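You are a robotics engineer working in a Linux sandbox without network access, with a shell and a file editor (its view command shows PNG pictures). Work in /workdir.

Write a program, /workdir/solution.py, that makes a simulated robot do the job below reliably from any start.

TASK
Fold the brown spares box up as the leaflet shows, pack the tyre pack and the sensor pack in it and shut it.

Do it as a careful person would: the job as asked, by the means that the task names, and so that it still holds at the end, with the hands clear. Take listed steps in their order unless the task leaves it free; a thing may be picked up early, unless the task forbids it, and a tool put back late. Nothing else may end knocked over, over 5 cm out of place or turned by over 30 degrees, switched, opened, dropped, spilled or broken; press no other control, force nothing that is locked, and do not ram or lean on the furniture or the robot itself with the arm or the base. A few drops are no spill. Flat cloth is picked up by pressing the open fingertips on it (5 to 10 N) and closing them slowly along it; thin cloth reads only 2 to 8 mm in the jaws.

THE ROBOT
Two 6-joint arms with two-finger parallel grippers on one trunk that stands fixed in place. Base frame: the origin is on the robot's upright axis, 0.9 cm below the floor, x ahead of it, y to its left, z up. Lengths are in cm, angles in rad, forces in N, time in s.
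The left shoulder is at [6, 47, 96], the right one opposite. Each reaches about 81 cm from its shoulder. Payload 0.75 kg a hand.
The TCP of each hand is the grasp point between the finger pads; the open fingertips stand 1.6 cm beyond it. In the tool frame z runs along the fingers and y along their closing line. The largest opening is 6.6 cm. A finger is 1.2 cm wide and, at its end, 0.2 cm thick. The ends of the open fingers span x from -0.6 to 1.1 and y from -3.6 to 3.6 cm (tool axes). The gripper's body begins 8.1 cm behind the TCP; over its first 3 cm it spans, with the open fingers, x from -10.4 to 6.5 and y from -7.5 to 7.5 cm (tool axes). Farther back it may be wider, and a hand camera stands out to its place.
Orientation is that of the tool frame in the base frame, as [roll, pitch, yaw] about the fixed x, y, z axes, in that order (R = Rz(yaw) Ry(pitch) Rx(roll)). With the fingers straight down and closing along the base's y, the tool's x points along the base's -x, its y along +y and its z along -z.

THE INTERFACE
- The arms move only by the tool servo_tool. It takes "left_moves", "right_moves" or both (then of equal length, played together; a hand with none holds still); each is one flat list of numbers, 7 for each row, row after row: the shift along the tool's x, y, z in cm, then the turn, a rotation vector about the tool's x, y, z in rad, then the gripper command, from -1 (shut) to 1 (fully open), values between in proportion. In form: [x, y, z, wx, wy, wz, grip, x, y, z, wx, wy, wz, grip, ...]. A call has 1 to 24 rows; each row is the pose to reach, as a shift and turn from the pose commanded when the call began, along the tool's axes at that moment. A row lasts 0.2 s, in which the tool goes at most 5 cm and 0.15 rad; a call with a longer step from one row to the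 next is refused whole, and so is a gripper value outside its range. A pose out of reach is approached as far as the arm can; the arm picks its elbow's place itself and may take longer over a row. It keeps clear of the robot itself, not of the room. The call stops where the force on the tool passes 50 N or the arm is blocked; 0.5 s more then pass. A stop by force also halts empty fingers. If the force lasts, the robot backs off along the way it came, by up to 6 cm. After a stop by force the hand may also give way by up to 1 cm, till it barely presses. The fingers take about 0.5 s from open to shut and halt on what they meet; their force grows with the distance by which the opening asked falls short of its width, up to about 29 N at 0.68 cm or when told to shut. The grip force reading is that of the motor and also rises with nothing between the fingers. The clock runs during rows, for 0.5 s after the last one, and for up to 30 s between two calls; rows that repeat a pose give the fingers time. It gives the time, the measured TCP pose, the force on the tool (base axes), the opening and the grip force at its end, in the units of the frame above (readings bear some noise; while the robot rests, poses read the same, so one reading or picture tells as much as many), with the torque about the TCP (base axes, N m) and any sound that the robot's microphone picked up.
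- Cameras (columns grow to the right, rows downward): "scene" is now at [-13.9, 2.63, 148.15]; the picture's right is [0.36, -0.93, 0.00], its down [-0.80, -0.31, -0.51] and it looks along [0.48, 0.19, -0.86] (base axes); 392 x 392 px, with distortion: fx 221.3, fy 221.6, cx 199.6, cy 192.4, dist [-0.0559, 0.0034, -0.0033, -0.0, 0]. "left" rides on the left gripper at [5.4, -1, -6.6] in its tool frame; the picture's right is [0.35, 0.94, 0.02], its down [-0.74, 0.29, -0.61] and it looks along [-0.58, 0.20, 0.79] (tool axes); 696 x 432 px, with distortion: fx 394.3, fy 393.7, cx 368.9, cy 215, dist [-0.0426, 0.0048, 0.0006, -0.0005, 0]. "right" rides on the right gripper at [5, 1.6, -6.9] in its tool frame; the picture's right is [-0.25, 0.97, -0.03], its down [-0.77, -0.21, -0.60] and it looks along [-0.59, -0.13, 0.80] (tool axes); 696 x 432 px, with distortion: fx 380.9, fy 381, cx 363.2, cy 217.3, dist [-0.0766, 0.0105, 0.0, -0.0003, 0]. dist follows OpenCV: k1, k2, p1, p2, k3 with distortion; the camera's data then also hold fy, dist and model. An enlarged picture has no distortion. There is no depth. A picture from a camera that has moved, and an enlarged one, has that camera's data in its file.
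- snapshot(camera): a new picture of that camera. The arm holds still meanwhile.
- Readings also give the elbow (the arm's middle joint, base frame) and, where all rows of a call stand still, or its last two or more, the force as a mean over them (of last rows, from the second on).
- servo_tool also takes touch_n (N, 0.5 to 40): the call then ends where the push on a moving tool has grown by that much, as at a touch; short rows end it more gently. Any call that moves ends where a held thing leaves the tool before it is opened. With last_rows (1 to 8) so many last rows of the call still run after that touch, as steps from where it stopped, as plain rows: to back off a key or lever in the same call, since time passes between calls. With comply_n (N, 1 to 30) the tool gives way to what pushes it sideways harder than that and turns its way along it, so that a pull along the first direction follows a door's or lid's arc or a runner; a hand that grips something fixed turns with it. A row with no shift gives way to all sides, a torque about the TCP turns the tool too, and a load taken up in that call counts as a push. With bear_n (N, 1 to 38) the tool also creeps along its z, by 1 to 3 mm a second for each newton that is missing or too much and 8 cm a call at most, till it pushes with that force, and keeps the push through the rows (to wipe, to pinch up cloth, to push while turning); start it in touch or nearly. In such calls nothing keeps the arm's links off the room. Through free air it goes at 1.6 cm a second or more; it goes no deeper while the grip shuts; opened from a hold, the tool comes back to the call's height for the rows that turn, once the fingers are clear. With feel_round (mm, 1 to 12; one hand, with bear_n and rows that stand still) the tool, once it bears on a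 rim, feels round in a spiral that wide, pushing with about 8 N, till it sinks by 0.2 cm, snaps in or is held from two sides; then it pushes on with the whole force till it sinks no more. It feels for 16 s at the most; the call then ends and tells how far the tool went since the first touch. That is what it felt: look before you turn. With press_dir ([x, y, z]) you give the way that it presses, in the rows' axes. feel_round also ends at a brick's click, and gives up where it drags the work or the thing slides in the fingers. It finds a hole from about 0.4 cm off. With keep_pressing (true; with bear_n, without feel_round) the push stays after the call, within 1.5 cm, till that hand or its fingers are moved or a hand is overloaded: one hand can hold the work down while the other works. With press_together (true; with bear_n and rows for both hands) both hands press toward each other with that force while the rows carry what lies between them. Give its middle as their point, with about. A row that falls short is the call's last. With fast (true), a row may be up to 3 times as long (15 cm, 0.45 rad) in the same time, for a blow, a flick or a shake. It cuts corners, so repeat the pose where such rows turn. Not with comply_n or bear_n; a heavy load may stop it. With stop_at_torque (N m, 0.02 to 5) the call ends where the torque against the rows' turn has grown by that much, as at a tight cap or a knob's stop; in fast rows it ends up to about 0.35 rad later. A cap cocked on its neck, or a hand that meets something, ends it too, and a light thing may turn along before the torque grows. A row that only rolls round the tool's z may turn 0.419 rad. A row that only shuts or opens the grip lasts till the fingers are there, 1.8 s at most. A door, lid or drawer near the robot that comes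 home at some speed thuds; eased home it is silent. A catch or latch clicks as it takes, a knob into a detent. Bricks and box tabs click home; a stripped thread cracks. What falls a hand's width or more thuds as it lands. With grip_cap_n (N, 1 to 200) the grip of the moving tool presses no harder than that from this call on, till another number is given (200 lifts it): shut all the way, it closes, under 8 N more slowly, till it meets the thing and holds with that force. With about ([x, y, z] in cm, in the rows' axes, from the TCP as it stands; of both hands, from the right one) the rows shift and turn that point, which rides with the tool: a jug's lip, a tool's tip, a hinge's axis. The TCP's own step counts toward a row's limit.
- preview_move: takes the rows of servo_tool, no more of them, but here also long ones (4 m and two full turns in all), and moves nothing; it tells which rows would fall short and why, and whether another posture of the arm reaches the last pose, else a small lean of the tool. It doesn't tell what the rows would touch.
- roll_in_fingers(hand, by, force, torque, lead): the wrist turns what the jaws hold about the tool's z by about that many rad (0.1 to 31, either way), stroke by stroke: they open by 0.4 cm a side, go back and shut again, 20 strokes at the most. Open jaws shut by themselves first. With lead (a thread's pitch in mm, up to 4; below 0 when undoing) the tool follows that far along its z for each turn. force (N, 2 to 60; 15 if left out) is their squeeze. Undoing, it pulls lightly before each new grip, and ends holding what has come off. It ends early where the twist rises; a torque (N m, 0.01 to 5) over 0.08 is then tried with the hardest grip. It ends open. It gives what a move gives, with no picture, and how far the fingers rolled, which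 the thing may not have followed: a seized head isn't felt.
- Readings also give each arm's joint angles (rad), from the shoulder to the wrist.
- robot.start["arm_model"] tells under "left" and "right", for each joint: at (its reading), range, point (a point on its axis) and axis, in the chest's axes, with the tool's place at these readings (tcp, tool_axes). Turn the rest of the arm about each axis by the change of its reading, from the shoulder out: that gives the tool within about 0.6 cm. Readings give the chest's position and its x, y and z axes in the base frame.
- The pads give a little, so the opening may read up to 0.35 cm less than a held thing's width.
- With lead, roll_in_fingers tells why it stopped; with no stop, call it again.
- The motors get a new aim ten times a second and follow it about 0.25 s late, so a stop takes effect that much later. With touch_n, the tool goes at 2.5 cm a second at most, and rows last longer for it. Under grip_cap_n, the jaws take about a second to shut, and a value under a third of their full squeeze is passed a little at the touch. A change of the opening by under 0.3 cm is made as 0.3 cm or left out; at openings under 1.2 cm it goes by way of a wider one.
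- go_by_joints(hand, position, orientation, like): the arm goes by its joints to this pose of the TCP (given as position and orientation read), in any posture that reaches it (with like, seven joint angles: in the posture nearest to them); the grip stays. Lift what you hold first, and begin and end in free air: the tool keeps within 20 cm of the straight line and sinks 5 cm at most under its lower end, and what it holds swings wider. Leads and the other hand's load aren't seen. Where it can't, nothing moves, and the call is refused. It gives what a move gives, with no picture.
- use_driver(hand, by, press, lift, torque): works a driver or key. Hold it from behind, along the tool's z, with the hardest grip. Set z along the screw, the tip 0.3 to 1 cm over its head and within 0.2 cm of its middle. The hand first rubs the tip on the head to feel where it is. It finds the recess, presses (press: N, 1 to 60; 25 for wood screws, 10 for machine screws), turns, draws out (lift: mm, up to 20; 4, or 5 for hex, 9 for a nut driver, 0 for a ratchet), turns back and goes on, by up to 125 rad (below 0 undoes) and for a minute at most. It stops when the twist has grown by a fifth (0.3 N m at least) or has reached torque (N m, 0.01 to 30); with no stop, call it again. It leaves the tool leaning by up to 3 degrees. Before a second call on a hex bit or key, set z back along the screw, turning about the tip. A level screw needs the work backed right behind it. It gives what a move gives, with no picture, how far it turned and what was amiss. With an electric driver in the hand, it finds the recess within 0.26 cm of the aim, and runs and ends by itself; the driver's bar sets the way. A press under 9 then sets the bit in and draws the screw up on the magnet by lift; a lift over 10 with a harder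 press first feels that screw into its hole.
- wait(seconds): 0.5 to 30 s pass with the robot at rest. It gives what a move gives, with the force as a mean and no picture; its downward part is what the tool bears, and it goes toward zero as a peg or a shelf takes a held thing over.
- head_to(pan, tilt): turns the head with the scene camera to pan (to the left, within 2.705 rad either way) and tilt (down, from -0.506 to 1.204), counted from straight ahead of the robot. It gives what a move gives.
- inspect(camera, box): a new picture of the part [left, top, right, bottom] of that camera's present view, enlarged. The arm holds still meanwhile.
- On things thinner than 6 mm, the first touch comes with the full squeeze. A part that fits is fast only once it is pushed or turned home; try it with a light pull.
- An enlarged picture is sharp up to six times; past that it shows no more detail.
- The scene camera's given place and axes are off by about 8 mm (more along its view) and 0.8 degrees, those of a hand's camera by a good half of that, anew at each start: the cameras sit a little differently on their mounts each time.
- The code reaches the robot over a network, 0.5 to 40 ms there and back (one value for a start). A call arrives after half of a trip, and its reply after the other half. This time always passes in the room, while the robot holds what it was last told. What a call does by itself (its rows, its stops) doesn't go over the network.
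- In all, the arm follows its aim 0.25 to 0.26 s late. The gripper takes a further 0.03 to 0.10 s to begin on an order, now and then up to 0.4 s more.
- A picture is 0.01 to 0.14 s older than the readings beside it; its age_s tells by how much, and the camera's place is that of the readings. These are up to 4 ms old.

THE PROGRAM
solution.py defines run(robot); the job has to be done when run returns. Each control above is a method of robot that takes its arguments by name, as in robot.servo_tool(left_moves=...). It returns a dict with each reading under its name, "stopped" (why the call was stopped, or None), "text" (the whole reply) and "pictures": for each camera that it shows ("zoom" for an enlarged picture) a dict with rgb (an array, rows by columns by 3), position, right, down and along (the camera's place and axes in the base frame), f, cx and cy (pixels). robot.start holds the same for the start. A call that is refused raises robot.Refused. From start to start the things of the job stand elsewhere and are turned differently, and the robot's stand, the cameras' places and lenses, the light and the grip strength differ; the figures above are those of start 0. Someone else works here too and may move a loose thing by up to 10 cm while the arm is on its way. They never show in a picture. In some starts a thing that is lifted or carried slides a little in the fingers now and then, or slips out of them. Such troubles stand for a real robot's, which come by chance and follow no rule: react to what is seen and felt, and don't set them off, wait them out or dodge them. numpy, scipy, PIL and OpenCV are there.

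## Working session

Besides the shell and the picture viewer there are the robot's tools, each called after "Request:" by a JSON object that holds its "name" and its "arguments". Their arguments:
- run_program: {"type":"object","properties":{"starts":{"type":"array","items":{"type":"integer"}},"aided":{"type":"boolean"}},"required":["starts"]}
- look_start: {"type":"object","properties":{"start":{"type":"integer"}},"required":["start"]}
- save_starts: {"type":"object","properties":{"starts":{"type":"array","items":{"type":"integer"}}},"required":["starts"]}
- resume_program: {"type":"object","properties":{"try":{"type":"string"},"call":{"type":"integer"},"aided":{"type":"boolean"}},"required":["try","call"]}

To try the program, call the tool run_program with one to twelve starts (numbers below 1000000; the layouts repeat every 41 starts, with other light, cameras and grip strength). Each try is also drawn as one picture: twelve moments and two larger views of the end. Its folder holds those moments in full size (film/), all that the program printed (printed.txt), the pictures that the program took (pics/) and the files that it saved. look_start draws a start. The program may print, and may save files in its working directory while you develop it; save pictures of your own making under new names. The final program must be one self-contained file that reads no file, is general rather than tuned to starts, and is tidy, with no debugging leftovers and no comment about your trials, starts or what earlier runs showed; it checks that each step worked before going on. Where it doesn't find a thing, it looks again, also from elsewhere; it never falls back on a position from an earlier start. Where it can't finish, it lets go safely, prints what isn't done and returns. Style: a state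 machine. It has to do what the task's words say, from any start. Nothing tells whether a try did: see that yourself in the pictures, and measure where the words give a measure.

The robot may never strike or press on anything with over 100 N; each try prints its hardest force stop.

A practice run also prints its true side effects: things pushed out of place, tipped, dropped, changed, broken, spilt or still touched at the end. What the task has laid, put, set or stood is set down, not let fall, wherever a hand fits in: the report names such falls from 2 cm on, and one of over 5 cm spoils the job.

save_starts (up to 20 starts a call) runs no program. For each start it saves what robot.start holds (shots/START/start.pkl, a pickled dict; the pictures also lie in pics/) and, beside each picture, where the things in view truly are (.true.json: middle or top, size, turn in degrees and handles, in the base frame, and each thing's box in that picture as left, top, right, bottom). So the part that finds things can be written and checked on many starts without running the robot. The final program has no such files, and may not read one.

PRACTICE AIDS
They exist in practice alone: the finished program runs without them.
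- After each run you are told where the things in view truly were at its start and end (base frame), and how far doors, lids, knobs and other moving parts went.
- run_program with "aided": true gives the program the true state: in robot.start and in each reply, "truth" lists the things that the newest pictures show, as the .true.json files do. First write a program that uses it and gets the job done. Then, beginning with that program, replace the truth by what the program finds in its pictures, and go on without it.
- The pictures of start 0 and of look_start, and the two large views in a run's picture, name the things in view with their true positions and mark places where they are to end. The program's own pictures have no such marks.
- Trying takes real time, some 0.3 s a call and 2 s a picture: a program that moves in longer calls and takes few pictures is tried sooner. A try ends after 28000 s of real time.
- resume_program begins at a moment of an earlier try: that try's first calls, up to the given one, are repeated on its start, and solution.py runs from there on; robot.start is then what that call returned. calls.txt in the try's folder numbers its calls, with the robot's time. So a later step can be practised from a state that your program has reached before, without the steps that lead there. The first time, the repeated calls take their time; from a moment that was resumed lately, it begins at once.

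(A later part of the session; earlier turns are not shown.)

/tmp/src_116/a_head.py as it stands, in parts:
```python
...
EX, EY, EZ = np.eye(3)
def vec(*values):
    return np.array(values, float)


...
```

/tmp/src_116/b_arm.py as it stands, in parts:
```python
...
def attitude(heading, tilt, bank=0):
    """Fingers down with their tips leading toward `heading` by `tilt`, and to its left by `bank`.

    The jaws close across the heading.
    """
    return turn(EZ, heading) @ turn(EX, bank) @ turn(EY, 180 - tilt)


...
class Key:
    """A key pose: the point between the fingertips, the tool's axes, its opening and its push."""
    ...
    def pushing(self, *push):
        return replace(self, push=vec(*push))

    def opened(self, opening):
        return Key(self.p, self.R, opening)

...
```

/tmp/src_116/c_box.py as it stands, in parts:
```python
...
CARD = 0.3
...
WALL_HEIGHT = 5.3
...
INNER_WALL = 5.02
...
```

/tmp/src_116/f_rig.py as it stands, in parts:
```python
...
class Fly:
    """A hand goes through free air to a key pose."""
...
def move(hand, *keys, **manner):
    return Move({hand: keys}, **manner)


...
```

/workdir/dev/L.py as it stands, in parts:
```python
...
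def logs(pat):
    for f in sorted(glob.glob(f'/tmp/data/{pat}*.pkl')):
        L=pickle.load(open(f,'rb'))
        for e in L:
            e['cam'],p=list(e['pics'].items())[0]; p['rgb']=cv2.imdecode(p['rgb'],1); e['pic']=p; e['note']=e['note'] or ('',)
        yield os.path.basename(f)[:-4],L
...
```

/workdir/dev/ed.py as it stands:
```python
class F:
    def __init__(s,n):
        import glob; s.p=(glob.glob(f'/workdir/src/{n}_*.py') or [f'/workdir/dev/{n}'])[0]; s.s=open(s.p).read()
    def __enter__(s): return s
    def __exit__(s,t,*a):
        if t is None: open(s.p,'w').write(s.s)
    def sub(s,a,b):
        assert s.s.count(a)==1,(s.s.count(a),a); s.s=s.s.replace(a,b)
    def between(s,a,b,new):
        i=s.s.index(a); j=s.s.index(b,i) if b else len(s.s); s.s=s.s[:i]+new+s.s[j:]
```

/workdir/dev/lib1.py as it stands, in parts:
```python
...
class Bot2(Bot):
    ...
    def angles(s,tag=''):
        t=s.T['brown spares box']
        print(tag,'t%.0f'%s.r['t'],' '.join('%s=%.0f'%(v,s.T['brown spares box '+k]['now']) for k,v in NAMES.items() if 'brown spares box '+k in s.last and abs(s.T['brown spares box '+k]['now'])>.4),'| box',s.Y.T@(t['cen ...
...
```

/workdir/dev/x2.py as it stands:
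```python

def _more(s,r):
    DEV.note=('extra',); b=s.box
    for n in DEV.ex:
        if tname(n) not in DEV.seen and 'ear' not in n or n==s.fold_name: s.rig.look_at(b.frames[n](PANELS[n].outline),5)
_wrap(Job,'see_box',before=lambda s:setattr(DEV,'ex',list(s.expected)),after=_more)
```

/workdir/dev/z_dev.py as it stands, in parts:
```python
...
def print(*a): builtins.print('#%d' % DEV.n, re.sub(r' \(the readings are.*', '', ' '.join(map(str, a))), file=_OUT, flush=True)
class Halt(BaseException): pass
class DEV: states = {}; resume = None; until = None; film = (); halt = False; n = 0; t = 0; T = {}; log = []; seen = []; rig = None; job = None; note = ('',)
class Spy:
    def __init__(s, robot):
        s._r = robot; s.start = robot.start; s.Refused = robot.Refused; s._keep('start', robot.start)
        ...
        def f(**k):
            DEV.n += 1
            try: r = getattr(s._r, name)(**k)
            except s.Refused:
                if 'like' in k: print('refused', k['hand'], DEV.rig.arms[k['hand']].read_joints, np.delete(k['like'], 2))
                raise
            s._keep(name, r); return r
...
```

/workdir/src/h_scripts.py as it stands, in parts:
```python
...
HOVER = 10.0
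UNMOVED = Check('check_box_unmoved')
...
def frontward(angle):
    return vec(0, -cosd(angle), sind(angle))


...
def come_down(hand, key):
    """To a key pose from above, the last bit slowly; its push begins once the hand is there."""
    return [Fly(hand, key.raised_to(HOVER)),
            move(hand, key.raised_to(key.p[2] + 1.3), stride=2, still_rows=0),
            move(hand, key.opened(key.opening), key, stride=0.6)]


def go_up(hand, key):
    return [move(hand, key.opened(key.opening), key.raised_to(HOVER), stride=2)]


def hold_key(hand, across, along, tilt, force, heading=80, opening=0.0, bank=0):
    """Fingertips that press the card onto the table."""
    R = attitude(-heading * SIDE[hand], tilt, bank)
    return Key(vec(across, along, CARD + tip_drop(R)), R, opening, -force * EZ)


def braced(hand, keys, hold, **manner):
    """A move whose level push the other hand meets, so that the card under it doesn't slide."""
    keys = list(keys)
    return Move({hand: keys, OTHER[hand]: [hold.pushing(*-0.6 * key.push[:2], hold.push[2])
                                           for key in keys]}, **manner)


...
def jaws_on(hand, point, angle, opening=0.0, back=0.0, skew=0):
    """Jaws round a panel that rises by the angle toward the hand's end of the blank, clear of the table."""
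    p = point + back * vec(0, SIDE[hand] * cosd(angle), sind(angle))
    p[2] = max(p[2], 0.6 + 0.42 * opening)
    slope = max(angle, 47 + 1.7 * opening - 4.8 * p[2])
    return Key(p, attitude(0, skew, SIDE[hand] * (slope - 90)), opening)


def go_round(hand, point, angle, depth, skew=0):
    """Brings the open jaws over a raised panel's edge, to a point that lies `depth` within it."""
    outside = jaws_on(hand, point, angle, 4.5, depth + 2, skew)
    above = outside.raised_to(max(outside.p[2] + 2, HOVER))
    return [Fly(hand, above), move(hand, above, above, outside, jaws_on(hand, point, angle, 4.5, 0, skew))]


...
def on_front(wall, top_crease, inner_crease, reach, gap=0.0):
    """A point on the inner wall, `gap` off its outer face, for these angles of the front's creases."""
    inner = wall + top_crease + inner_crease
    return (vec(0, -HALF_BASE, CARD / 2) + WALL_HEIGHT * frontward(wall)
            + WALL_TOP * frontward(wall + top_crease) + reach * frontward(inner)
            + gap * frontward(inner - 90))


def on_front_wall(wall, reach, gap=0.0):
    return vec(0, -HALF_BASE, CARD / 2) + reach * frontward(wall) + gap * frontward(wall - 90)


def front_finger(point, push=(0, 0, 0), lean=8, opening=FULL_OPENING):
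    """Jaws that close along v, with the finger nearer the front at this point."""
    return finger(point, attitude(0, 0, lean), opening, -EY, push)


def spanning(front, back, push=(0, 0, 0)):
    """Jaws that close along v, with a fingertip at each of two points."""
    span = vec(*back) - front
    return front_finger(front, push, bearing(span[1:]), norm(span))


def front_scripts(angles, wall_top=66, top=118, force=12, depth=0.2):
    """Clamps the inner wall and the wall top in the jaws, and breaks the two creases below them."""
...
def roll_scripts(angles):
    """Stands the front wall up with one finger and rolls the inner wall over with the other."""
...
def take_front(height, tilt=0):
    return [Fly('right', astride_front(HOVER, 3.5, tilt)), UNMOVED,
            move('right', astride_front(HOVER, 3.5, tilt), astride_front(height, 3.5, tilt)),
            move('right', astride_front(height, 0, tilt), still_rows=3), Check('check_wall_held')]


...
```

```bash
cd /workdir && python3 - <<'E'
import sys; sys.path.insert(0,'dev')
from ed import F
with F('h') as f:
    f.between("def front_scripts(","def roll_scripts(",'''def front_scripts(angles, wall_top=66, top=123, depth=-0.15):
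    """Clamps the inner wall and the wall top in the jaws, and breaks the two creases below them.

    A push along the front wall keeps the fold out of the inner wall's crease, just beside it.
    """
    def on_top(wall, fold):
        return on_front_wall(wall, WALL_HEIGHT) + depth * frontward(wall + fold), wall + fold

    def clamping(wall, fold, opening=0.0, back=0.0):
        return jaws_on('right', *on_top(wall, fold), opening, back)

    def bending(wall, fold):
        return clamping(wall, fold).pushing(*np.interp(fold, (40, 90), (0, -11)) * frontward(wall + 30))

    fold = angles['wall top'] + angles['inner wall']
    stations = [*np.linspace((42, fold), (wall_top, 40), 6), *np.linspace((wall_top, 40), (7, top), 8)]
    for tilt in (25, 35):
        hold = hold_key('left', 0, 11.5, tilt, 20, 90, 5)
        yield [*come_down('left', hold), UNMOVED,
               *go_round('right', *on_top(angles['front wall'], fold), INNER_WALL + 1),
               move('right', *(clamping(42, fold, opening) for opening in (3, 1.3, 0)), still_rows=3),
               braced('right', (bending(*station) for station in stations), hold, dwell=4),
               braced('right', [clamping(20, 90), clamping(32, 62)], hold, still_rows=0),
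               move('right', *[clamping(32, 62, 3)] * 3, clamping(32, 62, 3, 9)),
               *go_up('left', hold)]


''')
E
grep -n -B2 -A2 "^def roll_scripts" src/h_scripts.py | head
dev/rs 118_start64 449 "DEV.film=('front',); DEV.only='right'; DEV.view=[[-12,-17,0],[12,2,9]]; DEV.until=lambda s: 'roll' in s.fold_name or s.tries['front']>0" x2.py
```

```text
340-
341-
342:def roll_scripts(angles):
343-    """Stands the front wall up with one finger and rolls the inner wall over with the other."""
344-    def wedge(point, lean, push=(0, 0, 0)):
/workdir/runs/118_start64
```

Request:
{"name": "resume_program", "arguments": {"try": "118_start64", "call": 449, "aided": true}}

```text
start 64: the program ran to its end; ended at 768 s after 27 calls; force stops 0; side effects: none; picture: runs/121_start64/film.png
truly, at the start (base frame, cm): brown spares box middle [43.7, 10.7, 75.1], turned 45.0 degrees; tyre pack middle [37.9, -15.8, 75.9], turned 151.0 degrees; brown spares box inside top [43.5, 10.8, 75.2], turned 45.0 degrees; sensor pack middle [53.5, -17.1, 75.8], turned 113.0 degrees; brown spares box back wall middle [35.7, 18.7, 75.1], turned to -0.0 degrees (shut 90.0, open 0.0); brown spares box left back ear middle [27.7, 10.7, 75.1], turned to 0.0 degrees (shut 90.0, open 0.0); brown spares box lid middle [28.1, 26.4, 75.1], turned to 0.0 degrees (shut 90.0, open 0.0); brown spares box left lid wing middle [20.6, 19.5, 75.1], turned to 0.0 degrees (shut 90.0, open 0.0); brown spares box left side middle [35.6, 2.7, 75.1], turned to 0.0 degrees (shut 90.0, open 0.0); brown spares box right back ear middle [43.8, 26.6, 75.1], turned to 0.0 degrees (shut 90.0, open 0.0); brown spares box right lid wing middle [35.2, 33.9, 75.1], turned to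 0.0 degrees (shut 90.0, open 0.0); brown spares box right side middle [51.7, 18.6, 75.1], turned to -0.0 degrees (shut 90.0, open 0.0); brown spares box lid flap middle [20.9, 33.8, 75.1], turned to 0.0 degrees (shut 90.0, open 0.0); brown spares box front wall middle [51.6, 2.6, 75.1], turned to -0.0 degrees (shut 90.0, open 0.0); brown spares box left front ear middle [43.5, -5.3, 75.1], turned to -0.0 degrees (shut 90.0, open 0.0); brown spares box wall top middle [53.7, 0.5, 75.1], turned to -0.0 degrees (shut 90.0, open 0.0)
truly, at the end (base frame, cm): brown spares box middle [42.6, -12.3, 75.1], turned 5.0 degrees; tyre pack middle [39.8, -41.5, 75.9], turned -167.0 degrees; brown spares box inside top [42.6, -12.1, 75.2], turned 5.0 degrees; sensor pack middle [54.2, -38.9, 75.8], turned 18.0 degrees; brown spares box inner wall middle [43.8, -25.6, 80.4], turned to 1.3 degrees (shut 90.0, open 0.0); brown spares box wall top middle [43.8, -25.7, 77.5], turned to 69.5 degrees (shut 90.0, open 0.0); brown spares box lid flap middle [39.8, 18.4, 82.5], turned to 16.2 degrees (shut 90.0, open 0.0); brown spares box left front ear middle [37.2, -21.3, 78.2], turned to 85.7 degrees (shut 90.0, open 0.0); brown spares box front wall middle [43.6, -23.3, 76.1], turned to 22.8 degrees (shut 90.0, open 0.0); brown spares box right front ear middle [49.7, -20.4, 78.3], turned to 81.6 degrees (shut 90.0, open 0.0); brown spares box left side middle [33.5, -13.1, 77.7], turned to 80.6 degrees (shut 90.0, open 0.0)
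truly, parts that move: brown spares box back wall turns from 90 (shut) to 0 (open) degrees: -0 at the start, -0.5 to 2.6 on the way, -0 at the end; brown spares box left back ear turns from 90 (shut) to 0 (open) degrees: 0 at the start, 0 to 91.3 on the way, 91.3 at the end; brown spares box lid turns from 90 (shut) to 0 (open) degrees: 0 at the start, 0 to 22 on the way, 22 at the end; brown spares box left lid wing turns from 90 (shut) to 0 (open) degrees: 0 at the start, 0 to 1.1 on the way, 1.1 at the end; brown spares box left side turns from 90 (shut) to 0 (open) degrees: 0 at the start, 0 to 80.6 on the way, 80.6 at the end; brown spares box right back ear turns from 90 (shut) to 0 (open) degrees: 0 at the start, 0 to 91.1 on the way, 91.1 at the end; brown spares box right lid wing turns from 90 (shut) to 0 (open) degrees: 0 at the start, 0 to 18.4 on the way, 18.4 at the end; brown spares box right side turns from 90 (shut) to 0 (open) degrees: -0 at the start, -0 to 78.7 on the way, 77.5 at the end
```

```bash
cd /workdir && dev/o
```

```text
== 121_start64
#453 nS=79 fS=80 nB=91 fB=92 nF=88 fF=82 FW=17 nW=-8(1) fW=16 FL=0(16) LID=23 at 42.4 -11.9 6 > front
#460     nS=81 fS=79 nF=85 FW=21 nW=1 fW=18 FL=16 r d[0.1 0.  0.1] F[ 8 -1 -7]
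#462     FW=34 WT=5 BW=3 moved[-0.   0.1 -0.4] r d[0.  0.  0.2] F[ 6  1 -1]
#464     FW=4 WT=120 IW=5 BW=-0 moved[-0.   0.1 -0.1] l d[-0.4 -0.2 -0.1] F[-1  7 15] r d[0.1 0.4 0. ] F[ -8 -17  12]
#466     l d[-0.4 -0.2 -0.1] F[-1  8 15] r d[ 0.1  0.3 -0. ] F[ -8 -16  12]
#469     FW=23 WT=70 IW=1 l d[-0.4 -0.2 -0.1] F[  6 -10  20] r d[ 0.1 -0.1 -0.1] F[ 9  5 -4]
#476 WT=76(70) > roll
#476 sim 766 real 62 cpu 11
```

```bash
cd /workdir && sed -i 's/wall_top=66, top=123, depth=-0.15/wall_top=66, top=121, depth=-0.15/; s/(wall_top, 40), (7, top), 8)/(wall_top, 40), (10, top), 8)/' src/h_scripts.py && dev/rs - - "DEV.film=('front','roll','lock'); DEV.only='right'; DEV.view=[[-12,-17,0],[12,2,9]]; DEV.until=lambda s: 'wing' in s.fold_name or s.tries['roll']>0" x2.py
```

```text
(no output)
```

Request:
{"name": "run_program", "arguments": {"starts": [54,64,66,83,60], "aided": true}}

```text
start 54: the program ran to its end; ended at 795 s after 504 calls; force stops 0; side effects: none; picture: runs/122_start54/film.png
truly, at the start (base frame, cm): brown spares box middle [32.4, 9.2, 73.2], turned -16.0 degrees; tyre pack middle [50.4, -21.5, 74.0], turned -26.0 degrees; brown spares box inside top [32.5, 9.4, 73.3], turned -16.0 degrees; sensor pack middle [30.5, -18.0, 73.9], turned 65.0 degrees; brown spares box back wall middle [35.5, 20.1, 73.2], turned to -0.0 degrees (shut 90.0, open 0.0); brown spares box left side middle [21.5, 12.3, 73.2], turned to -0.0 degrees (shut 90.0, open 0.0); brown spares box left back ear middle [24.6, 23.1, 73.2], turned to 0.0 degrees (shut 90.0, open 0.0); brown spares box right side middle [43.3, 6.1, 73.2], turned to -0.0 degrees (shut 90.0, open 0.0); brown spares box inner wall middle [27.7, -7.4, 73.2], turned to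 -0.0 degrees (shut 90.0, open 0.0); brown spares box right front ear middle [40.2, -4.7, 73.2], turned to -0.0 degrees (shut 90.0, open 0.0); brown spares box right back ear middle [46.3, 17.0, 73.2], turned to 0.0 degrees (shut 90.0, open 0.0); brown spares box wall top middle [28.5, -4.6, 73.2], turned to -0.0 degrees (shut 90.0, open 0.0); brown spares box front wall middle [29.3, -1.7, 73.2], turned to -0.0 degrees (shut 90.0, open 0.0); brown spares box lid middle [38.4, 30.5, 73.2], turned to 0.0 degrees (shut 90.0, open 0.0); brown spares box left lid wing middle [28.6, 33.6, 73.2], turned to 0.0 degrees (shut 90.0, open 0.0); brown spares box right lid wing middle [48.4, 28.0, 73.2], turned to 0.0 degrees (shut 90.0, open 0.0)
truly, at the end (base frame, cm): brown spares box middle [42.5, -11.4, 73.2], turned 6.0 degrees; tyre pack middle [52.8, -39.3, 74.0], turned -170.0 degrees; brown spares box inside top [42.5, -11.3, 73.3], turned 6.0 degrees; sensor pack middle [30.4, -36.4, 73.9], turned 23.0 degrees; brown spares box lid flap middle [39.3, 19.1, 81.0], turned to 1.2 degrees (shut 90.0, open 0.0); brown spares box left front ear middle [37.7, -20.3, 75.9], turned to 89.6 degrees (shut 90.0, open 0.0); brown spares box wall top middle [43.4, -19.7, 78.6], turned to 69.7 degrees (shut 90.0, open 0.0); brown spares box front wall middle [43.5, -20.0, 75.8], turned to 89.8 degrees (shut 90.0, open 0.0); brown spares box inner wall middle [43.4, -19.3, 76.1], turned to 108.5 degrees (shut 90.0, open 0.0); brown spares box right front ear middle [49.2, -19.1, 75.9], turned to 89.6 degrees (shut 90.0, open 0.0); brown spares box left side middle [33.9, -12.4, 75.8], turned to 88.4 degrees (shut 90.0, open 0.0)
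truly, parts that move: brown spares box back wall turns from 90 (shut) to 0 (open) degrees: -0 at the start, -1.2 to 4.5 on the way, -0 at the end; brown spares box left side turns from 90 (shut) to 0 (open) degrees: -0 at the start, -0 to 143.3 on the way, 88.4 at the end; brown spares box left back ear turns from 90 (shut) to 0 (open) degrees: 0 at the start, -19.7 to 153.3 on the way, 88.4 at the end; brown spares box right side turns from 90 (shut) to 0 (open) degrees: -0 at the start, -0 to 146.7 on the way, 89.1 at the end; brown spares box inner wall turns from 90 (shut) to 0 (open) degrees: -0 at the start, -0 to 108.8 on the way, 108.5 at the end; brown spares box right front ear turns from 90 (shut) to 0 (open) degrees: -0 at the start, -27.9 to 140.1 on the way, 89.6 at the end; brown spares box right back ear turns from 90 (shut) to 0 (open) degrees: 0 at the start, -27.9 to 155.7 on the way, 92.7 at the end; brown spares box wall top turns from 90 (shut) to 0 (open) degrees: -0 at the start, -0 to 103.4 on the way, 69.7 at the end

start 64: the program ran to its end; ended at 763 s after 490 calls; force stops 0; side effects: none; picture: runs/122_start64/film.png
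truly, at the start (base frame, cm): brown spares box middle [43.7, 10.7, 75.1], turned 45.0 degrees; tyre pack middle [37.9, -15.8, 75.9], turned 151.0 degrees; brown spares box inside top [43.5, 10.8, 75.2], turned 45.0 degrees; sensor pack middle [53.5, -17.1, 75.8], turned 113.0 degrees; brown spares box back wall middle [35.7, 18.7, 75.1], turned to -0.0 degrees (shut 90.0, open 0.0); brown spares box left back ear middle [27.7, 10.7, 75.1], turned to 0.0 degrees (shut 90.0, open 0.0); brown spares box lid middle [28.1, 26.4, 75.1], turned to 0.0 degrees (shut 90.0, open 0.0); brown spares box left lid wing middle [20.6, 19.5, 75.1], turned to 0.0 degrees (shut 90.0, open 0.0); brown spares box left side middle [35.6, 2.7, 75.1], turned to 0.0 degrees (shut 90.0, open 0.0); brown spares box right back ear middle [43.8, 26.6, 75.1], turned to 0.0 degrees (shut 90.0, open 0.0); brown spares box right lid wing middle [35.2, 33.9, 75.1], turned to 0.0 degrees (shut 90.0, open 0.0); brown spares box right side middle [51.7, 18.6, 75.1], turned to -0.0 degrees (shut 90.0, open 0.0); brown spares box lid flap middle [20.9, 33.8, 75.1], turned to 0.0 degrees (shut 90.0, open 0.0); brown spares box front wall middle [51.6, 2.6, 75.1], turned to -0.0 degrees (shut 90.0, open 0.0); brown spares box left front ear middle [43.5, -5.3, 75.1], turned to -0.0 degrees (shut 90.0, open 0.0); brown spares box wall top middle [53.7, 0.5, 75.1], turned to -0.0 degrees (shut 90.0, open 0.0)
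truly, at the end (base frame, cm): brown spares box middle [43.2, -12.1, 75.1], turned 5.0 degrees; tyre pack middle [34.4, -39.8, 75.9], turned -166.0 degrees; brown spares box inside top [43.2, -11.9, 75.2], turned 5.0 degrees; sensor pack middle [53.4, -37.4, 75.8], turned 11.0 degrees; brown spares box lid flap middle [40.2, 18.6, 82.6], turned to 16.2 degrees (shut 90.0, open 0.0); brown spares box wall top middle [44.0, -20.4, 80.4], turned to 82.3 degrees (shut 90.0, open 0.0); brown spares box front wall middle [44.0, -20.7, 77.7], turned to 89.5 degrees (shut 90.0, open 0.0); brown spares box inner wall middle [44.0, -20.0, 77.9], turned to 96.9 degrees (shut 90.0, open 0.0); brown spares box left side middle [34.6, -12.9, 77.7], turned to 89.7 degrees (shut 90.0, open 0.0)
truly, parts that move: brown spares box back wall turns from 90 (shut) to 0 (open) degrees: -0 at the start, -0.5 to 9.9 on the way, -0 at the end; brown spares box left back ear turns from 90 (shut) to 0 (open) degrees: 0 at the start, -26.7 to 155 on the way, 90.7 at the end; brown spares box lid turns from 90 (shut) to 0 (open) degrees: 0 at the start, 0 to 60.8 on the way, 22.1 at the end; brown spares box left lid wing turns from 90 (shut) to 0 (open) degrees: 0 at the start, 0 to 11.6 on the way, 1.1 at the end; brown spares box left side turns from 90 (shut) to 0 (open) degrees: 0 at the start, -0.1 to 145.8 on the way, 89.7 at the end; brown spares box right back ear turns from 90 (shut) to 0 (open) degrees: 0 at the start, -12.3 to 153.2 on the way, 91.3 at the end; brown spares box right lid wing turns from 90 (shut) to 0 (open) degrees: 0 at the start, 0 to 17.6 on the way, 6 at the end; brown spares box right side turns from 90 (shut) to 0 (open) degrees: -0 at the start, -0 to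 140.6 on the way, 88.8 at the end

start 66: the program ran to its end; ended at 764 s after 475 calls; force stops 0; side effects: none; picture: runs/122_start66/film.png
truly, at the start (base frame, cm): brown spares box middle [32.5, 6.9, 74.8], turned 24.0 degrees; tyre pack middle [44.4, -16.4, 75.5], turned -61.0 degrees; brown spares box inside top [32.4, 7.0, 74.9], turned 24.0 degrees; sensor pack middle [34.8, -18.0, 75.5], turned -132.0 degrees; brown spares box right side middle [42.8, 11.4, 74.8], turned to -0.0 degrees (shut 90.0, open 0.0); brown spares box front wall middle [37.0, -3.5, 74.8], turned to -0.0 degrees (shut 90.0, open 0.0); brown spares box back wall middle [27.9, 17.2, 74.8], turned to -0.0 degrees (shut 90.0, open 0.0); brown spares box wall top middle [38.2, -6.3, 74.8], turned to -0.0 degrees (shut 90.0, open 0.0); brown spares box left side middle [22.1, 2.3, 74.8], turned to 0.0 degrees (shut 90.0, open 0.0); brown spares box right front ear middle [47.3, 1.1, 74.8], turned to -0.0 degrees (shut 90.0, open 0.0); brown spares box right back ear middle [38.3, 21.7, 74.8], turned to 0.0 degrees (shut 90.0, open 0.0); brown spares box inner wall middle [39.4, -9.0, 74.8], turned to -0.0 degrees (shut 90.0, open 0.0); brown spares box left front ear middle [26.6, -8.0, 74.8], turned to -0.0 degrees (shut 90.0, open 0.0); brown spares box lid middle [23.6, 27.1, 74.8], turned to -0.0 degrees (shut 90.0, open 0.0); brown spares box right lid wing middle [32.8, 31.6, 74.8], turned to 0.0 degrees (shut 90.0, open 0.0); spares box leaflet middle [64.8, 18.0, 87.9], turned -85.0 degrees
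truly, at the end (base frame, cm): brown spares box middle [43.1, -11.5, 74.8], turned 7.0 degrees; tyre pack middle [52.5, -40.8, 75.5], turned -172.0 degrees; brown spares box inside top [43.1, -11.3, 74.9], turned 7.0 degrees; sensor pack middle [28.7, -37.9, 75.5], turned -159.0 degrees; brown spares box lid flap middle [39.5, 19.1, 82.4], turned to 6.2 degrees (shut 90.0, open 0.0); brown spares box wall top middle [44.1, -19.8, 80.1], turned to 82.6 degrees (shut 90.0, open 0.0); brown spares box inner wall middle [44.1, -19.4, 77.5], turned to 96.5 degrees (shut 90.0, open 0.0); brown spares box left side middle [34.5, -12.5, 77.4], turned to 89.1 degrees (shut 90.0, open 0.0)
truly, parts that move: brown spares box right side turns from 90 (shut) to 0 (open) degrees: -0 at the start, -0 to 142.4 on the way, 88.8 at the end; brown spares box front wall turns from 90 (shut) to 0 (open) degrees: -0 at the start, -0 to 91.1 on the way, 89.5 at the end; brown spares box back wall turns from 90 (shut) to 0 (open) degrees: -0 at the start, -1.1 to 6.2 on the way, -0 at the end; brown spares box wall top turns from 90 (shut) to 0 (open) degrees: -0 at the start, -0 to 111.6 on the way, 82.6 at the end; brown spares box left side turns from 90 (shut) to 0 (open) degrees: 0 at the start, 0 to 146.6 on the way, 89.1 at the end; brown spares box right front ear turns from 90 (shut) to 0 (open) degrees: -0 at the start, -17.2 to 138.3 on the way, 89.6 at the end; brown spares box right back ear turns from 90 (shut) to 0 (open) degrees: 0 at the start, -17.1 to 154.1 on the way, 91.8 at the end; brown spares box inner wall turns from 90 (shut) to 0 (open) degrees: -0 at the start, -0 to 109.5 on the way, 96.5 at the end

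start 83: the program ran to its end; ended at 744 s after 471 calls; force stops 0; side effects: none; picture: runs/122_start83/film.png
truly, at the start (base frame, cm): brown spares box middle [46.5, 9.8, 74.0], turned -9.0 degrees; tyre pack middle [38.0, -14.6, 74.7], turned -71.0 degrees; brown spares box inside top [46.6, 10.0, 74.1], turned -9.0 degrees; sensor pack middle [33.5, -27.1, 74.7], turned -150.0 degrees; brown spares box inner wall middle [43.9, -7.2, 74.0], turned to -0.0 degrees (shut 90.0, open 0.0); brown spares box left front ear middle [33.6, 0.5, 74.0], turned to -0.0 degrees (shut 90.0, open 0.0); brown spares box wall top middle [44.3, -4.3, 74.0], turned to -0.0 degrees (shut 90.0, open 0.0); brown spares box left side middle [35.4, 11.6, 74.0], turned to 0.0 degrees (shut 90.0, open 0.0); brown spares box front wall middle [44.8, -1.3, 74.0], turned to -0.0 degrees (shut 90.0, open 0.0); brown spares box left back ear middle [37.1, 22.7, 74.0], turned to 0.0 degrees (shut 90.0, open 0.0); brown spares box right front ear middle [56.0, -3.0, 74.0], turned to -0.0 degrees (shut 90.0, open 0.0); brown spares box back wall middle [48.3, 21.0, 74.0], turned to -0.0 degrees (shut 90.0, open 0.0); brown spares box left lid wing middle [39.9, 33.6, 74.0], turned to 0.0 degrees (shut 90.0, open 0.0); brown spares box right side middle [57.7, 8.1, 74.0], turned to -0.0 degrees (shut 90.0, open 0.0); brown spares box lid middle [50.0, 31.7, 74.0], turned to 0.0 degrees (shut 90.0, open 0.0)
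truly, at the end (base frame, cm): brown spares box middle [39.5, -8.8, 74.0], turned -1.0 degrees; tyre pack middle [37.6, -41.7, 74.7], turned -170.0 degrees; brown spares box inside top [39.5, -8.7, 74.1], turned -1.0 degrees; sensor pack middle [28.5, -36.4, 74.7], turned -166.0 degrees; brown spares box lid flap middle [40.2, 21.5, 82.6], turned to 1.2 degrees (shut 90.0, open 0.0); brown spares box wall top middle [39.3, -17.2, 79.3], turned to 85.1 degrees (shut 90.0, open 0.0); brown spares box inner wall middle [39.3, -16.8, 76.7], turned to 94.1 degrees (shut 90.0, open 0.0); brown spares box left lid wing middle [29.9, 12.6, 78.5], turned to 19.5 degrees (shut 90.0, open 0.0); brown spares box lid middle [40.0, 12.4, 77.7], turned to 27.6 degrees (shut 90.0, open 0.0)
truly, parts that move: brown spares box inner wall turns from 90 (shut) to 0 (open) degrees: -0 at the start, -0 to 112.3 on the way, 94.1 at the end; brown spares box left front ear turns from 90 (shut) to 0 (open) degrees: -0 at the start, -27.9 to 147.4 on the way, 89.6 at the end; brown spares box wall top turns from 90 (shut) to 0 (open) degrees: -0 at the start, -0 to 123.2 on the way, 85.1 at the end; brown spares box left side turns from 90 (shut) to 0 (open) degrees: 0 at the start, 0 to 146.7 on the way, 89.1 at the end; brown spares box front wall turns from 90 (shut) to 0 (open) degrees: -0 at the start, -0 to 90.6 on the way, 89.5 at the end; brown spares box left back ear turns from 90 (shut) to 0 (open) degrees: 0 at the start, -27.9 to 154.3 on the way, 79.2 at the end; brown spares box right front ear turns from 90 (shut) to 0 (open) degrees: -0 at the start, -16.6 to 139 on the way, 89.6 at the end; brown spares box back wall turns from 90 (shut) to 0 (open) degrees: -0 at the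 start, -0.9 to 4.8 on the way, -0 at the end

start 60: the program ran to its end; ended at 821 s after 518 calls; force stops 0; side effects: none; picture: runs/122_start60/film.png
truly, at the start (base frame, cm): brown spares box middle [31.2, 11.1, 73.9], turned 5.0 degrees; tyre pack middle [43.9, -13.5, 74.6], turned -33.0 degrees; brown spares box inside top [31.2, 11.3, 74.0], turned 5.0 degrees; sensor pack middle [33.2, -37.3, 74.6], turned 112.0 degrees; brown spares box right side middle [42.5, 12.0, 73.9], turned to -0.0 degrees (shut 90.0, open 0.0); brown spares box back wall middle [30.3, 22.4, 73.9], turned to -0.0 degrees (shut 90.0, open 0.0); brown spares box front wall middle [32.1, -0.2, 73.9], turned to -0.0 degrees (shut 90.0, open 0.0); brown spares box right back ear middle [41.6, 23.2, 73.9], turned to 0.0 degrees (shut 90.0, open 0.0); brown spares box left side middle [20.0, 10.2, 73.9], turned to -0.0 degrees (shut 90.0, open 0.0); brown spares box right front ear middle [43.4, 0.8, 73.9], turned to -0.0 degrees (shut 90.0, open 0.0); brown spares box wall top middle [32.4, -3.2, 73.9], turned to -0.0 degrees (shut 90.0, open 0.0); brown spares box inner wall middle [32.6, -6.1, 73.9], turned to -0.0 degrees (shut 90.0, open 0.0); brown spares box left front ear middle [20.9, -1.0, 73.9], turned to -0.0 degrees (shut 90.0, open 0.0); brown spares box lid middle [29.5, 33.1, 73.9], turned to 0.0 degrees (shut 90.0, open 0.0); brown spares box right lid wing middle [39.7, 34.3, 73.9], turned to 0.0 degrees (shut 90.0, open 0.0); spares box leaflet middle [66.0, 15.6, 87.0], turned -68.0 degrees
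truly, at the end (base frame, cm): brown spares box middle [42.0, -12.2, 73.9], turned 4.0 degrees; tyre pack middle [56.7, -40.7, 74.6], turned 7.0 degrees; brown spares box inside top [42.0, -12.0, 74.0], turned 4.0 degrees; sensor pack middle [26.7, -42.7, 74.6], turned 108.0 degrees; brown spares box lid flap middle [39.8, 18.6, 81.5], turned to -0.6 degrees (shut 90.0, open 0.0); brown spares box left front ear middle [36.9, -20.9, 76.5], turned to 89.5 degrees (shut 90.0, open 0.0); brown spares box wall top middle [42.7, -20.5, 79.2], turned to 90.8 degrees (shut 90.0, open 0.0); brown spares box front wall middle [42.7, -20.8, 76.5], turned to 88.8 degrees (shut 90.0, open 0.0); brown spares box inner wall middle [42.6, -19.4, 76.7], turned to 71.4 degrees (shut 90.0, open 0.0); brown spares box left side middle [33.4, -12.8, 76.5], turned to 89.8 degrees (shut 90.0, open 0.0)
truly, parts that move: brown spares box right side turns from 90 (shut) to 0 (open) degrees: -0 at the start, -0 to 141.3 on the way, 89.7 at the end; brown spares box back wall turns from 90 (shut) to 0 (open) degrees: -0 at the start, -1.1 to 9.1 on the way, -0 at the end; brown spares box front wall turns from 90 (shut) to 0 (open) degrees: -0 at the start, -0 to 91.7 on the way, 88.8 at the end; brown spares box right back ear turns from 90 (shut) to 0 (open) degrees: 0 at the start, -13.9 to 151.2 on the way, 90 at the end; brown spares box left side turns from 90 (shut) to 0 (open) degrees: -0 at the start, -0 to 143 on the way, 89.8 at the end; brown spares box right front ear turns from 90 (shut) to 0 (open) degrees: -0 at the start, -13.9 to 140.1 on the way, 89.5 at the end; brown spares box wall top turns from 90 (shut) to 0 (open) degrees: -0 at the start, -0.1 to 117.9 on the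 way, 90.8 at the end; brown spares box inner wall turns from 90 (shut) to 0 (open) degrees: -0 at the start, -0 to 72 on the way, 71.4 at the end
```

```bash
cd /workdir && dev/o 5 0 >/dev/null; for s in 54 64 66 83 60; do echo == $s; grep -A70 '> front$' runs/122_start$s/out.txt | grep 'WT\|IW\|MSG\|stop' | sed 's/l d\[[^]]*\] F\[[^]]*\]//; s/ [nf][FWB]=[-0-9()]*//g; s/  */ /g' | awk '/> roll/{r=1} /WT=1[01][0-9]|WT=12|IW=1[01][0-9]|MSG|>|stop|IW=9/{print; next} {sub(/ r d.*/,""); printf "%s; ", $0}' | cut -c1-420; done
```

```text
== 54
#401 FW=36 WT=2 BW=3 moved[-0.1 -0.1 -0.6]; #403 fS=78 FW=96 WT=26 BW=-0; #408 nS=76 FW=52 WT=35; #415 nS=74 FW=48(52) WT=24(15) > front
#422 nS=76 fS=78 FW=52 WT=15; #424 FW=42 WT=23 IW=2; #426 FW=12 WT=76 IW=45; #429 FW=26 WT=53 IW=19; #436 FW=25 WT=72(53) IW=0(19) > roll
#443 nS=76 fS=78 WT=53 IW=19; #449 nS=78 FW=82 WT=51; #451 FW=90 WT=48 IW=21; #455 nS=81 fS=82 FW=92 IW=36; #457 FW=86 WT=53 IW=23; #461 FW=88 WT=51 IW=38; #463 nS=84 fS=84 FW=91 WT=55 IW=40; #465 WT=58 IW=34; #467 WT=55 IW=45; #469 nS=88 fS=88 WT=76 IW=47; #471 nS=90 fS=90 FW=89 WT=95; #473 WT=97 IW=60; #477 WT=89 IW=73; #479 WT=85 IW=79; #481 WT=76 IW=94 r d[0.4 0.3 0.4] F[12 7 -9]
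#483 nS=88 IW=96 r d[0.4 0.3 0.4] F[ 7 5 19]
#485 WT=74; #493 WT=69 IW=105 r d[0.6 0.3 1. ] F[ 0 0 -1]
#495 IW=109 r d[-0.6 -0. -1. ] F[4 4 7]
#504 nS=87 fS=90 FW=90 WT=79(70) IW=98(108) > lock
== 64
#420 FW=34 WT=5 BW=2 moved[-0. 0.2 -0.6]; #422 FW=8 WT=114 IW=8 BW=-0 moved[-0. 0.2 -0.3] r d[0. 0.3 0.1] F[ -8 -15 13]
#427 FW=25 WT=68 IW=1; #434 FW=26 WT=69 > roll
#441 nS=80 fS=77 WT=66 FL=16; #447 FW=83 WT=63; #451 WT=65 IW=2; #453 nS=86 fS=86 FW=91 WT=76 IW=7; #455 FW=85 WT=66 IW=2; #459 FW=91 WT=73 IW=8; #461 nS=88 fS=87 WT=79 IW=12; #463 WT=81 IW=22; #465 nS=90 fS=90 WT=96 IW=36; #467 WT=98 IW=51; #469 IW=61; #471 FW=89 WT=94 IW=68; #473 WT=84 IW=81; #475 WT=72 IW=101 r d[-0.2 0.5 -0.4] F[ 12 9 -10]
#477 WT=70 IW=105 r d[-1. 0.4 -1.8] F[9 8 6]
#481 IW=110 r d[-0.2 0.2 -0.1] F[ 5 5 -2]
#482 MSG ['heard: click, click']
#483 WT=82 IW=98 r d[-1. 0. -1.7] F[2 3 9]
#490 nS=88 fS=89 FW=91 WT=78(82) IW=99 > near wing lift
== 66
#405 FW=35 WT=3 BW=3 moved[-0. 0.1 -0.1]; #407 FW=9 WT=110 IW=10 BW=-0 moved[-0. 0.1 -0.5] r d[-0. 0.2 0.1] F[ -8 -17 14]
#412 FW=27 WT=67 IW=1; #419 fS=78 FW=28 WT=65 > roll
#432 fS=81 FW=81 WT=67; #434 FW=87 WT=66; #436 IW=2; #438 nS=86 fS=86 FW=91 WT=73 IW=11; #440 FW=87 WT=64 IW=2; #442 FW=88 WT=66; #444 nS=87 FW=90 WT=76 IW=4; #446 fS=89 WT=86 IW=6; #448 nS=90 WT=97 IW=9 r d[-0. 0.4 0.2] F[-5 -3 1]
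#450 WT=99 IW=27; #452 IW=50; #454 IW=60; #456 WT=84 IW=81; #458 WT=71 IW=109 r d[-0.1 0. 0.3] F[2 3 1]
#462 WT=70; #466 WT=72; #467 MSG ['heard: click, click']
#468 WT=82 IW=98 r d[-1.1 -0.2 -1.9] F[3 4 7]
#475 nS=86 fS=89 FW=90 WT=81 IW=97 > near wing
== 83
#401 FW=35 WT=3 BW=3 moved[-0.1 0. -0.3]; #403 FW=6 WT=122 IW=2 BW=-0 moved[-0.2 0. -0.8] r d[-0.1 0.2 -0.1] F[ -8 -20 11]
#408 FW=24 WT=69; #415 FW=22 WT=73(68) > roll
#422 nS=79 fS=76 FW=24 WT=68; #430 FW=86 WT=67; #434 nS=89 fS=89 FW=90 WT=86 IW=5; #436 fS=86 FW=83 WT=72 IW=2; #440 fS=87 FW=88 WT=81; #442 fS=90 FW=90 WT=91 IW=4; #444 WT=98 IW=12; #446 IW=30; #448 IW=51; #450 IW=60; #452 FW=89 WT=82 IW=84; #454 WT=71 IW=109 r d[0.1 0. 0.5] F[5 5 1]
#456 WT=68 IW=112 r d[ 0.1 0.2 -0.3] F[11 11 -9]
#458 WT=70 IW=108 r d[-0.6 -0.1 -1.4] F[ 2 5 10]
#462 WT=72; #463 MSG ['heard: click, click']
#464 WT=84 IW=96 r d[-0.7 -0.2 -1.5] F[5 7 8]
#471 nS=87 fS=90 FW=90 WT=80(85) IW=99(94) > near back ear
== 60
#440 FW=34 WT=4 BW=3 moved[-0. 0. -0.5]; #442 FW=5 WT=117 IW=6 BW=-0 moved[-0. 0. 0.] r d[ 0.2 0.1 -0.1] F[ -6 -18 9]
#447 FW=24 WT=69 IW=1; #454 FW=25 WT=70 > roll
#465 FW=70 WT=68; #469 nS=82 FW=88 IW=2; #473 nS=84 fS=84 FW=92 IW=11; #475 FW=86 IW=2; #479 FW=91 IW=10; #481 nS=86 fS=86 WT=72 IW=17; #483 WT=75 IW=26 moved[-0.1 0.1 -0. ]; #485 nS=89 fS=89 FW=88 WT=90 IW=42; #487 FW=90 WT=94 IW=62; #489 WT=96 IW=64; #497 WT=94 IW=67; #503 IW=69; #505 WT=92; #509 IW=71; #511 WT=90; #518 nS=88 fS=90 FW=90 WT=62(91) IW=95(71) > lock
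```

```bash
cd /workdir && sed -n '/^#485/,$p' runs/122_start60/out.txt | cut -c1-120; sed -n '/> front$/,/^#415/p' runs/122_start54/out.txt | head -9| cut -c1-170; sed -n '/^#477/,$p' runs/122_start54/out.txt | cut -c1-120; python3 - <<'E'
import sys; sys.path.insert(0,'dev')
from L import *
for r,lo in (('122_start60',485),('122_start54',477),('122_start66',450)):
  for name,Lg in logs(r):
    print([(e['n'],e['readings']['right_width'],round(e['readings']['right_grasp_force'])) for e in Lg if e['note'][0]=='film' and e['n']>=lo])
E
dev/f 122_start60 4 330 "489,497,503,511"; cp /tmp/a.png /tmp/b.png; dev/f 122_start54 4 330 "401,403,426,483"; python3 -c "
import cv2,numpy as np; cv2.imwrite('/tmp/a.png',np.vstack([cv2.imread('/tmp/b.png'),cv2.imread('/tmp/a.png')]))"
```

```text
#485     nS=89 fS=89 nF=89 fF=89 FW=88 WT=90 IW=42 r d[-0.1  0.3  0.1] F[-8 -5  4]
#487     nF=92 fF=92 FW=90 WT=94 IW=62 r d[-0.2  0.3 -0.1] F[-1 -3  6]
#489     nF=90 fF=90 WT=96 IW=64 r d[-0.1  0.5  0.1] F[10  8 -4]
#491     r d[-0.1  0.8  0.1] F[11 11 -5]
#493     r d[-0.2  0.7  0.1] F[ 6  9 -3]
#495     r d[-0.2  0.6 -0.5] F[ 14  12 -12]
#497     WT=94 IW=67 r d[-0.2  0.6 -0.5] F[ 5  6 21]
#499     r d[-0.2  0.7 -0.4] F[  2   4 -11]
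#501     r d[-0.3  0.7 -0.4] F[  3   5 -11]
#503     IW=69 r d[-0.2  0.7 -0.6] F[ 8  8 19]
#505     WT=92 r d[-0.3  0.6 -0.4] F[  6   8 -11]
#507     r d[-0.3  0.6 -0.4] F[  6   7 -11]
#509     IW=71 r d[-0.3  0.6 -0.4] F[ 4  5 22]
#511     WT=90 r d[-0.3  0.6 -0.4] F[  4   5 -10]
#518 nS=88 fS=90 fF=83(90) FW=90 WT=62(91) IW=95(71) > lock
#518 sim 819 real 877 cpu 65
#392 FW=18 > front
#399     nS=78 nF=86 fF=81 FW=21 nW=19 fW=20 LID=24 r d[0.  0.  0.1] F[ 9 -1 -8]
#401     FW=36 WT=2 BW=3 moved[-0.1 -0.1 -0.6] r d[-0.2  0.3  0.2] F[10  1 -6]
#403     fS=78 nF=123 fF=128 FW=96 WT=26 BW=-0 l d[-0.4 -0.3  0.1] F[ 0  6 17] r d[-0.1  5.5  3.6] F[-15  -3  42]
#405     l d[-0.4 -0.3  0.1] F[ 0  6 15] r d[-0.1  5.5  3.6] F[-16  -3  43]
#408     nS=76 nF=86 fF=82 FW=52 WT=35 l d[-0.4 -0.3  0.1] F[ 4 -6 23] r d[-0.2  1.4  0.8] F[5 9 4]
#415 nS=74 FW=48(52) WT=24(15) > front
#477     WT=89 IW=73 r d[0.4 0.6 1.1] F[9 7 0]
#479     WT=85 IW=79 r d[0.4 0.5 1.1] F[8 7 0]
#481     WT=76 IW=94 r d[0.4 0.3 0.4] F[12  7 -9]
#483     nS=88 IW=96 r d[0.4 0.3 0.4] F[ 7  5 19]
#485     WT=74 r d[0.7 0.3 1. ] F[-2 -1 -6]
#487     r d[0.7 0.2 1. ] F[2 1 0]
#489     r d[0.7 0.2 0.9] F[ 0  1 25]
#491     r d[0.5 0.3 0.9] F[-1  0 -5]
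#493     WT=69 IW=105 r d[0.6 0.3 1. ] F[ 0  0 -1]
#495     IW=109 r d[-0.6 -0.  -1. ] F[4 4 7]
#497     r d[0.6 0.4 0.8] F[-2  0 -6]
#504 nS=87 fS=90 fF=83(90) FW=90 WT=79(70) IW=98(108) > lock
#504 sim 793 real 846 cpu 64
[(485, 4.05, 1), (487, 3.04, 7), (489, 2.52, 6), (491, 2.44, 18), (493, 2.39, 17), (495, 2.25, 18), (497, 2.21, 18), (499, 2.21, 12), (501, 2.21, 12), (503, 2.25, 13), (505, 2.21, 12), (507, 2.14, 19), (509, 2.12, 19), (511, 2.12, 10)]
[(477, 1.9, 29), (479, 1.77, 25), (481, 1.39, 33), (483, 1.33, 33), (485, 1.8, 0), (487, 1.26, 11), (489, 1.22, 12), (491, 1.87, 0), (493, 1.05, 33), (495, 1.39, 2), (497, 1.77, 0)]
[(450, 3.99, 0), (452, 3.51, 0), (454, 2.52, 10), (456, 1.95, 25), (458, 0.84, 28), (460, 0.84, 28), (462, 1.41, 2), (464, 1.78, 0), (466, 0.86, 14), (468, 1.36, 2)]
4
4
```

View /tmp/a.png

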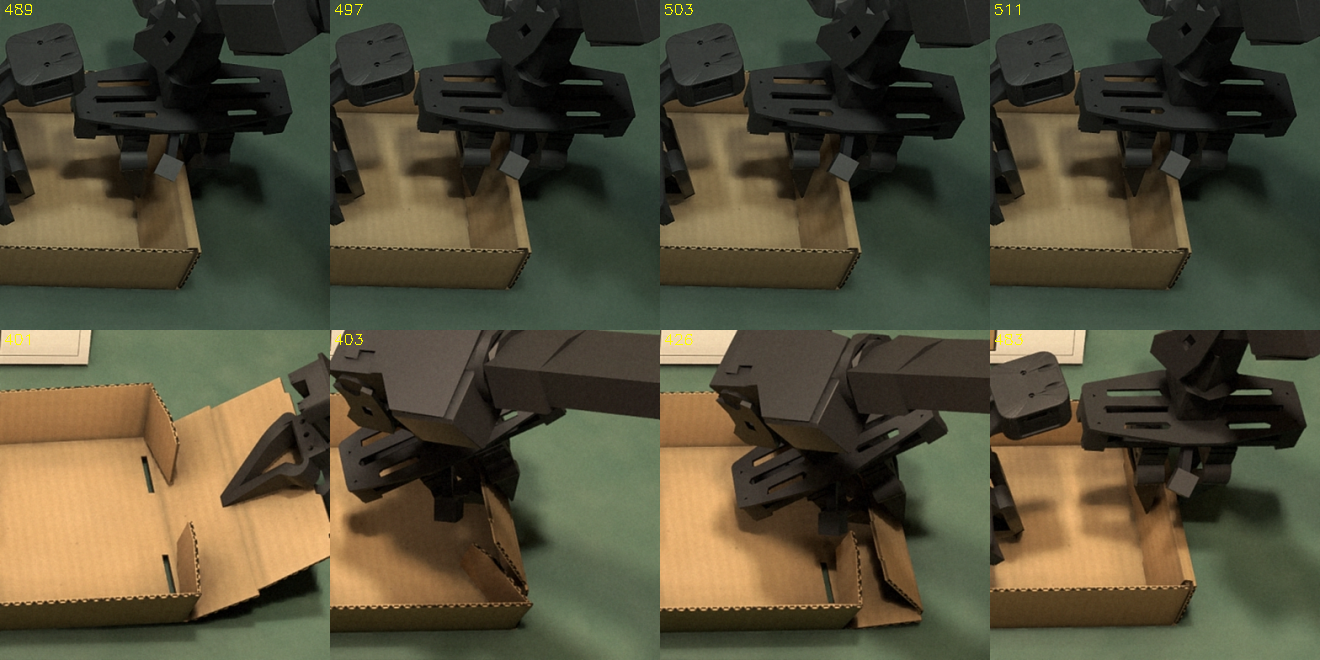

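```bash
cd /workdir && python3 - <<'E'
import sys; sys.path.insert(0,'dev')
from ed import F
with F('h') as f:
    f.between("def front_scripts(","def take_front(",'''def front_scripts(angles, wall_top=58, top=117):
    """Clamps the inner wall and the narrow wall top in the jaws, and breaks the two creases below them.

    The first hold stays well short of the wall top's crease. Bent square and pressed on the table,
    the front wall then stops the fingertips just at it, for the second hold.
    """
    def on_top(wall, fold, short=0.45):
        return on_front_wall(wall, WALL_HEIGHT) + short * frontward(wall + fold), wall + fold

    def first(wall, fold, opening=0.0):
        return jaws_on('right', *on_top(wall, fold), opening)

    def second(wall, fold, opening=0.0, short=0.25):
        return Key(on_top(wall, fold, short)[0], attitude(0, 0, 90 - wall - fold), opening)

    def bending(clamp, *stations):
        return [clamp(wall, fold).pushing(*np.interp(fold - wall, (20, 80), (0, -9)) * frontward(wall + 30))
                for a, b in zip(stations, stations[1:]) for wall, fold in np.linspace(a, b, 7)[1:]]

    now, rest = angles['wall top'] + angles['inner wall'], (32, 66)
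    seating = [second(0, 90, opening).pushing(0, 0, -2) for opening in (0, 1.3, 1.3, 1.3, 1.3, 0)]
    for tilt in (25, 35):
        hold = hold_key('left', 0, 11.5, tilt, 20, 90, 5)
        yield [*come_down('left', hold), UNMOVED,
               *go_round('right', *on_top(angles['front wall'], now), INNER_WALL + 1),
               move('right', *(first(42, now, opening) for opening in (3, 1.3, 0)), still_rows=3),
               braced('right', bending(first, (42, now), (45, 40), (2, 88)), hold),
               braced('right', seating, hold, still_rows=4),
               braced('right', bending(second, (0, 90), (10, top)), hold, dwell=4),
               braced('right', bending(second, (10, top), (wall_top, 60), rest), hold),
               move('right', *[second(*rest, 3)] * 3, second(*rest, 3, 9)),
               *go_up('left', hold)]


def roll_scripts(angles):
    """Stands the front wall up with one finger and rolls the inner wall over with the other."""
    def wedge(point, lean, push=(0, 0, 0)):
        return front_finger(point, push, lean, 0)

    def raising(angle, lean, opening, reach):
        return front_finger(on_front_wall(angle, reach, 0.25), 4 * frontward(angle + 90), lean, opening)

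    def rolling(angle, along, push, reach=2.8):
        top_crease = min(0.9 * angle, 88)
        return spanning((0, along, 2.7), on_front(87, top_crease, angle - top_crease, reach, 0.2),
                        (0, *push))

    keys = [rolling(75, -9.1, (3, -0.5)), rolling(103, -9.1, (2, -2)), rolling(50, -9.05, (4, 0)),
            rolling(75, -9.1, (3, -0.5)), rolling(90, -9.1, (3, -1.5)),
            rolling(105, -9.1, (2, -2), 3), rolling(120, -9.2, (1.5, -2.5), 3.2),
            spanning((0, -9.2, 2.5), (0, -5.2, 2.7), (0, 1, -3))]
    moves = [
        Fly('right', wedge((0, -20, HOVER), 42)), UNMOVED,
        move('right', wedge((0, -19, 8), 42), wedge((0, -17, 2), 42)),
        move('right', wedge((0, -16, 0.9), 42), wedge((0, -13.8, 0.8), 42, (0, 1, 1))),
        move('right', *(wedge(on_front_wall(angle, 5.05 - 0.03 * angle), 39.5 + 0.22 * angle,
                              3 * frontward(angle + 90)) for angle in range(16, 67, 10))),
        move('right', *(raising(66, 54, opening, 3) for opening in range(1, 6))),
        move('right', raising(76, 54, 5, 2.8), raising(85, 52, 5, 2.6)),
        *(move('right', key) for key in keys), *pinching_front()]
    for tilt in (40, 44):
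        hold = hold_key('left', 0, 2.3, tilt, 22)
        yield [*come_down('left', hold), *moves, *go_up('left', hold)]


def astride_front(height, opening, tilt=0):
    return Key(vec(0, -8.3, height), attitude(0, tilt), opening)


def pinching_front():
    """Closes the rolled wall, and strokes it down with a light grip, to seat the tabs in their slots.

    The jaws close uphill, which lifts the tabs: they would jam on the base.
    """
    closing = [front_finger((0, -9.6, 2.2), (0, 0, 1), -13, opening) for opening in (3.9, 3.2, 2.6, 2)]
    pinch, loose = astride_front(2.2, 0), astride_front(2.2, 1.5)
    stroke = partial(move, 'right', grip=12, unless_clicked=True)
    return [move('right', *closing, closing[-1].opened(1.2), still_rows=3),
            move('right', astride_front(1.6, 1.2), astride_front(1.6, 0), still_rows=3),
            *[stroke(loose), stroke(pinch, still_rows=5),
              stroke(*[pinch.pushing(0, 0, -22)] * 4, loose.pushing(0, 0, -22), still_rows=2)] * 2,
            move('right', loose, astride_front(2.8, 3), astride_front(7, 3),
                 front_finger((0, -15, HOVER), opening=3), stride=2)]


def lock_scripts(angles):
    """For tabs that haven't clicked: pinches the rolled wall again and presses on its top."""
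    for heading in (90, -90, 50):
        on_top = Key(vec(0, -8.05, WALL_HEIGHT + CARD), attitude(heading, 0), 0, -24 * EZ)
        yield [Fly('right', astride_front(HOVER, 5)), UNMOVED,
               move('right', astride_front(HOVER, 5), astride_front(3, 5)), *pinching_front(),
               *come_down('right', on_top), move('right', on_top, still_rows=3), *go_up('right', on_top)]


''')
E
cat > dev/q <<'E'
#!/bin/bash
# q n 'sed start pattern': compact trace
cd /workdir; dev/o $1 0 >/dev/null
for r in $(ls -d runs/* | tail -$1); do echo == $r; sed -n "/$2/,\$p" $r/out.txt | sed 's/l d\[[^]]*\] F\[[^]]*\]//; s/ [nf][FWB]=[-0-9()]*//g; s/  */ /g' | cut -c1-150; done
E
chmod +x dev/q; sed -i "s/o.append('%s d%s F%s' % (h\[0\], \(.*\)))$/o.append('%s d%s F%s' % (h[0], \1) + (' w%.1f' % s.tips(h).opening) * (h == 'right'))/" dev/z_dev.py
dev/rs 122_start60 518 "DEV.film=('lock',); DEV.only='right'; DEV.view=[[-12,-17,0],[12,2,9]]; DEV.until=lambda s: s.tries['lock']>0" x2.py
```

```text
/workdir/runs/122_start60
```

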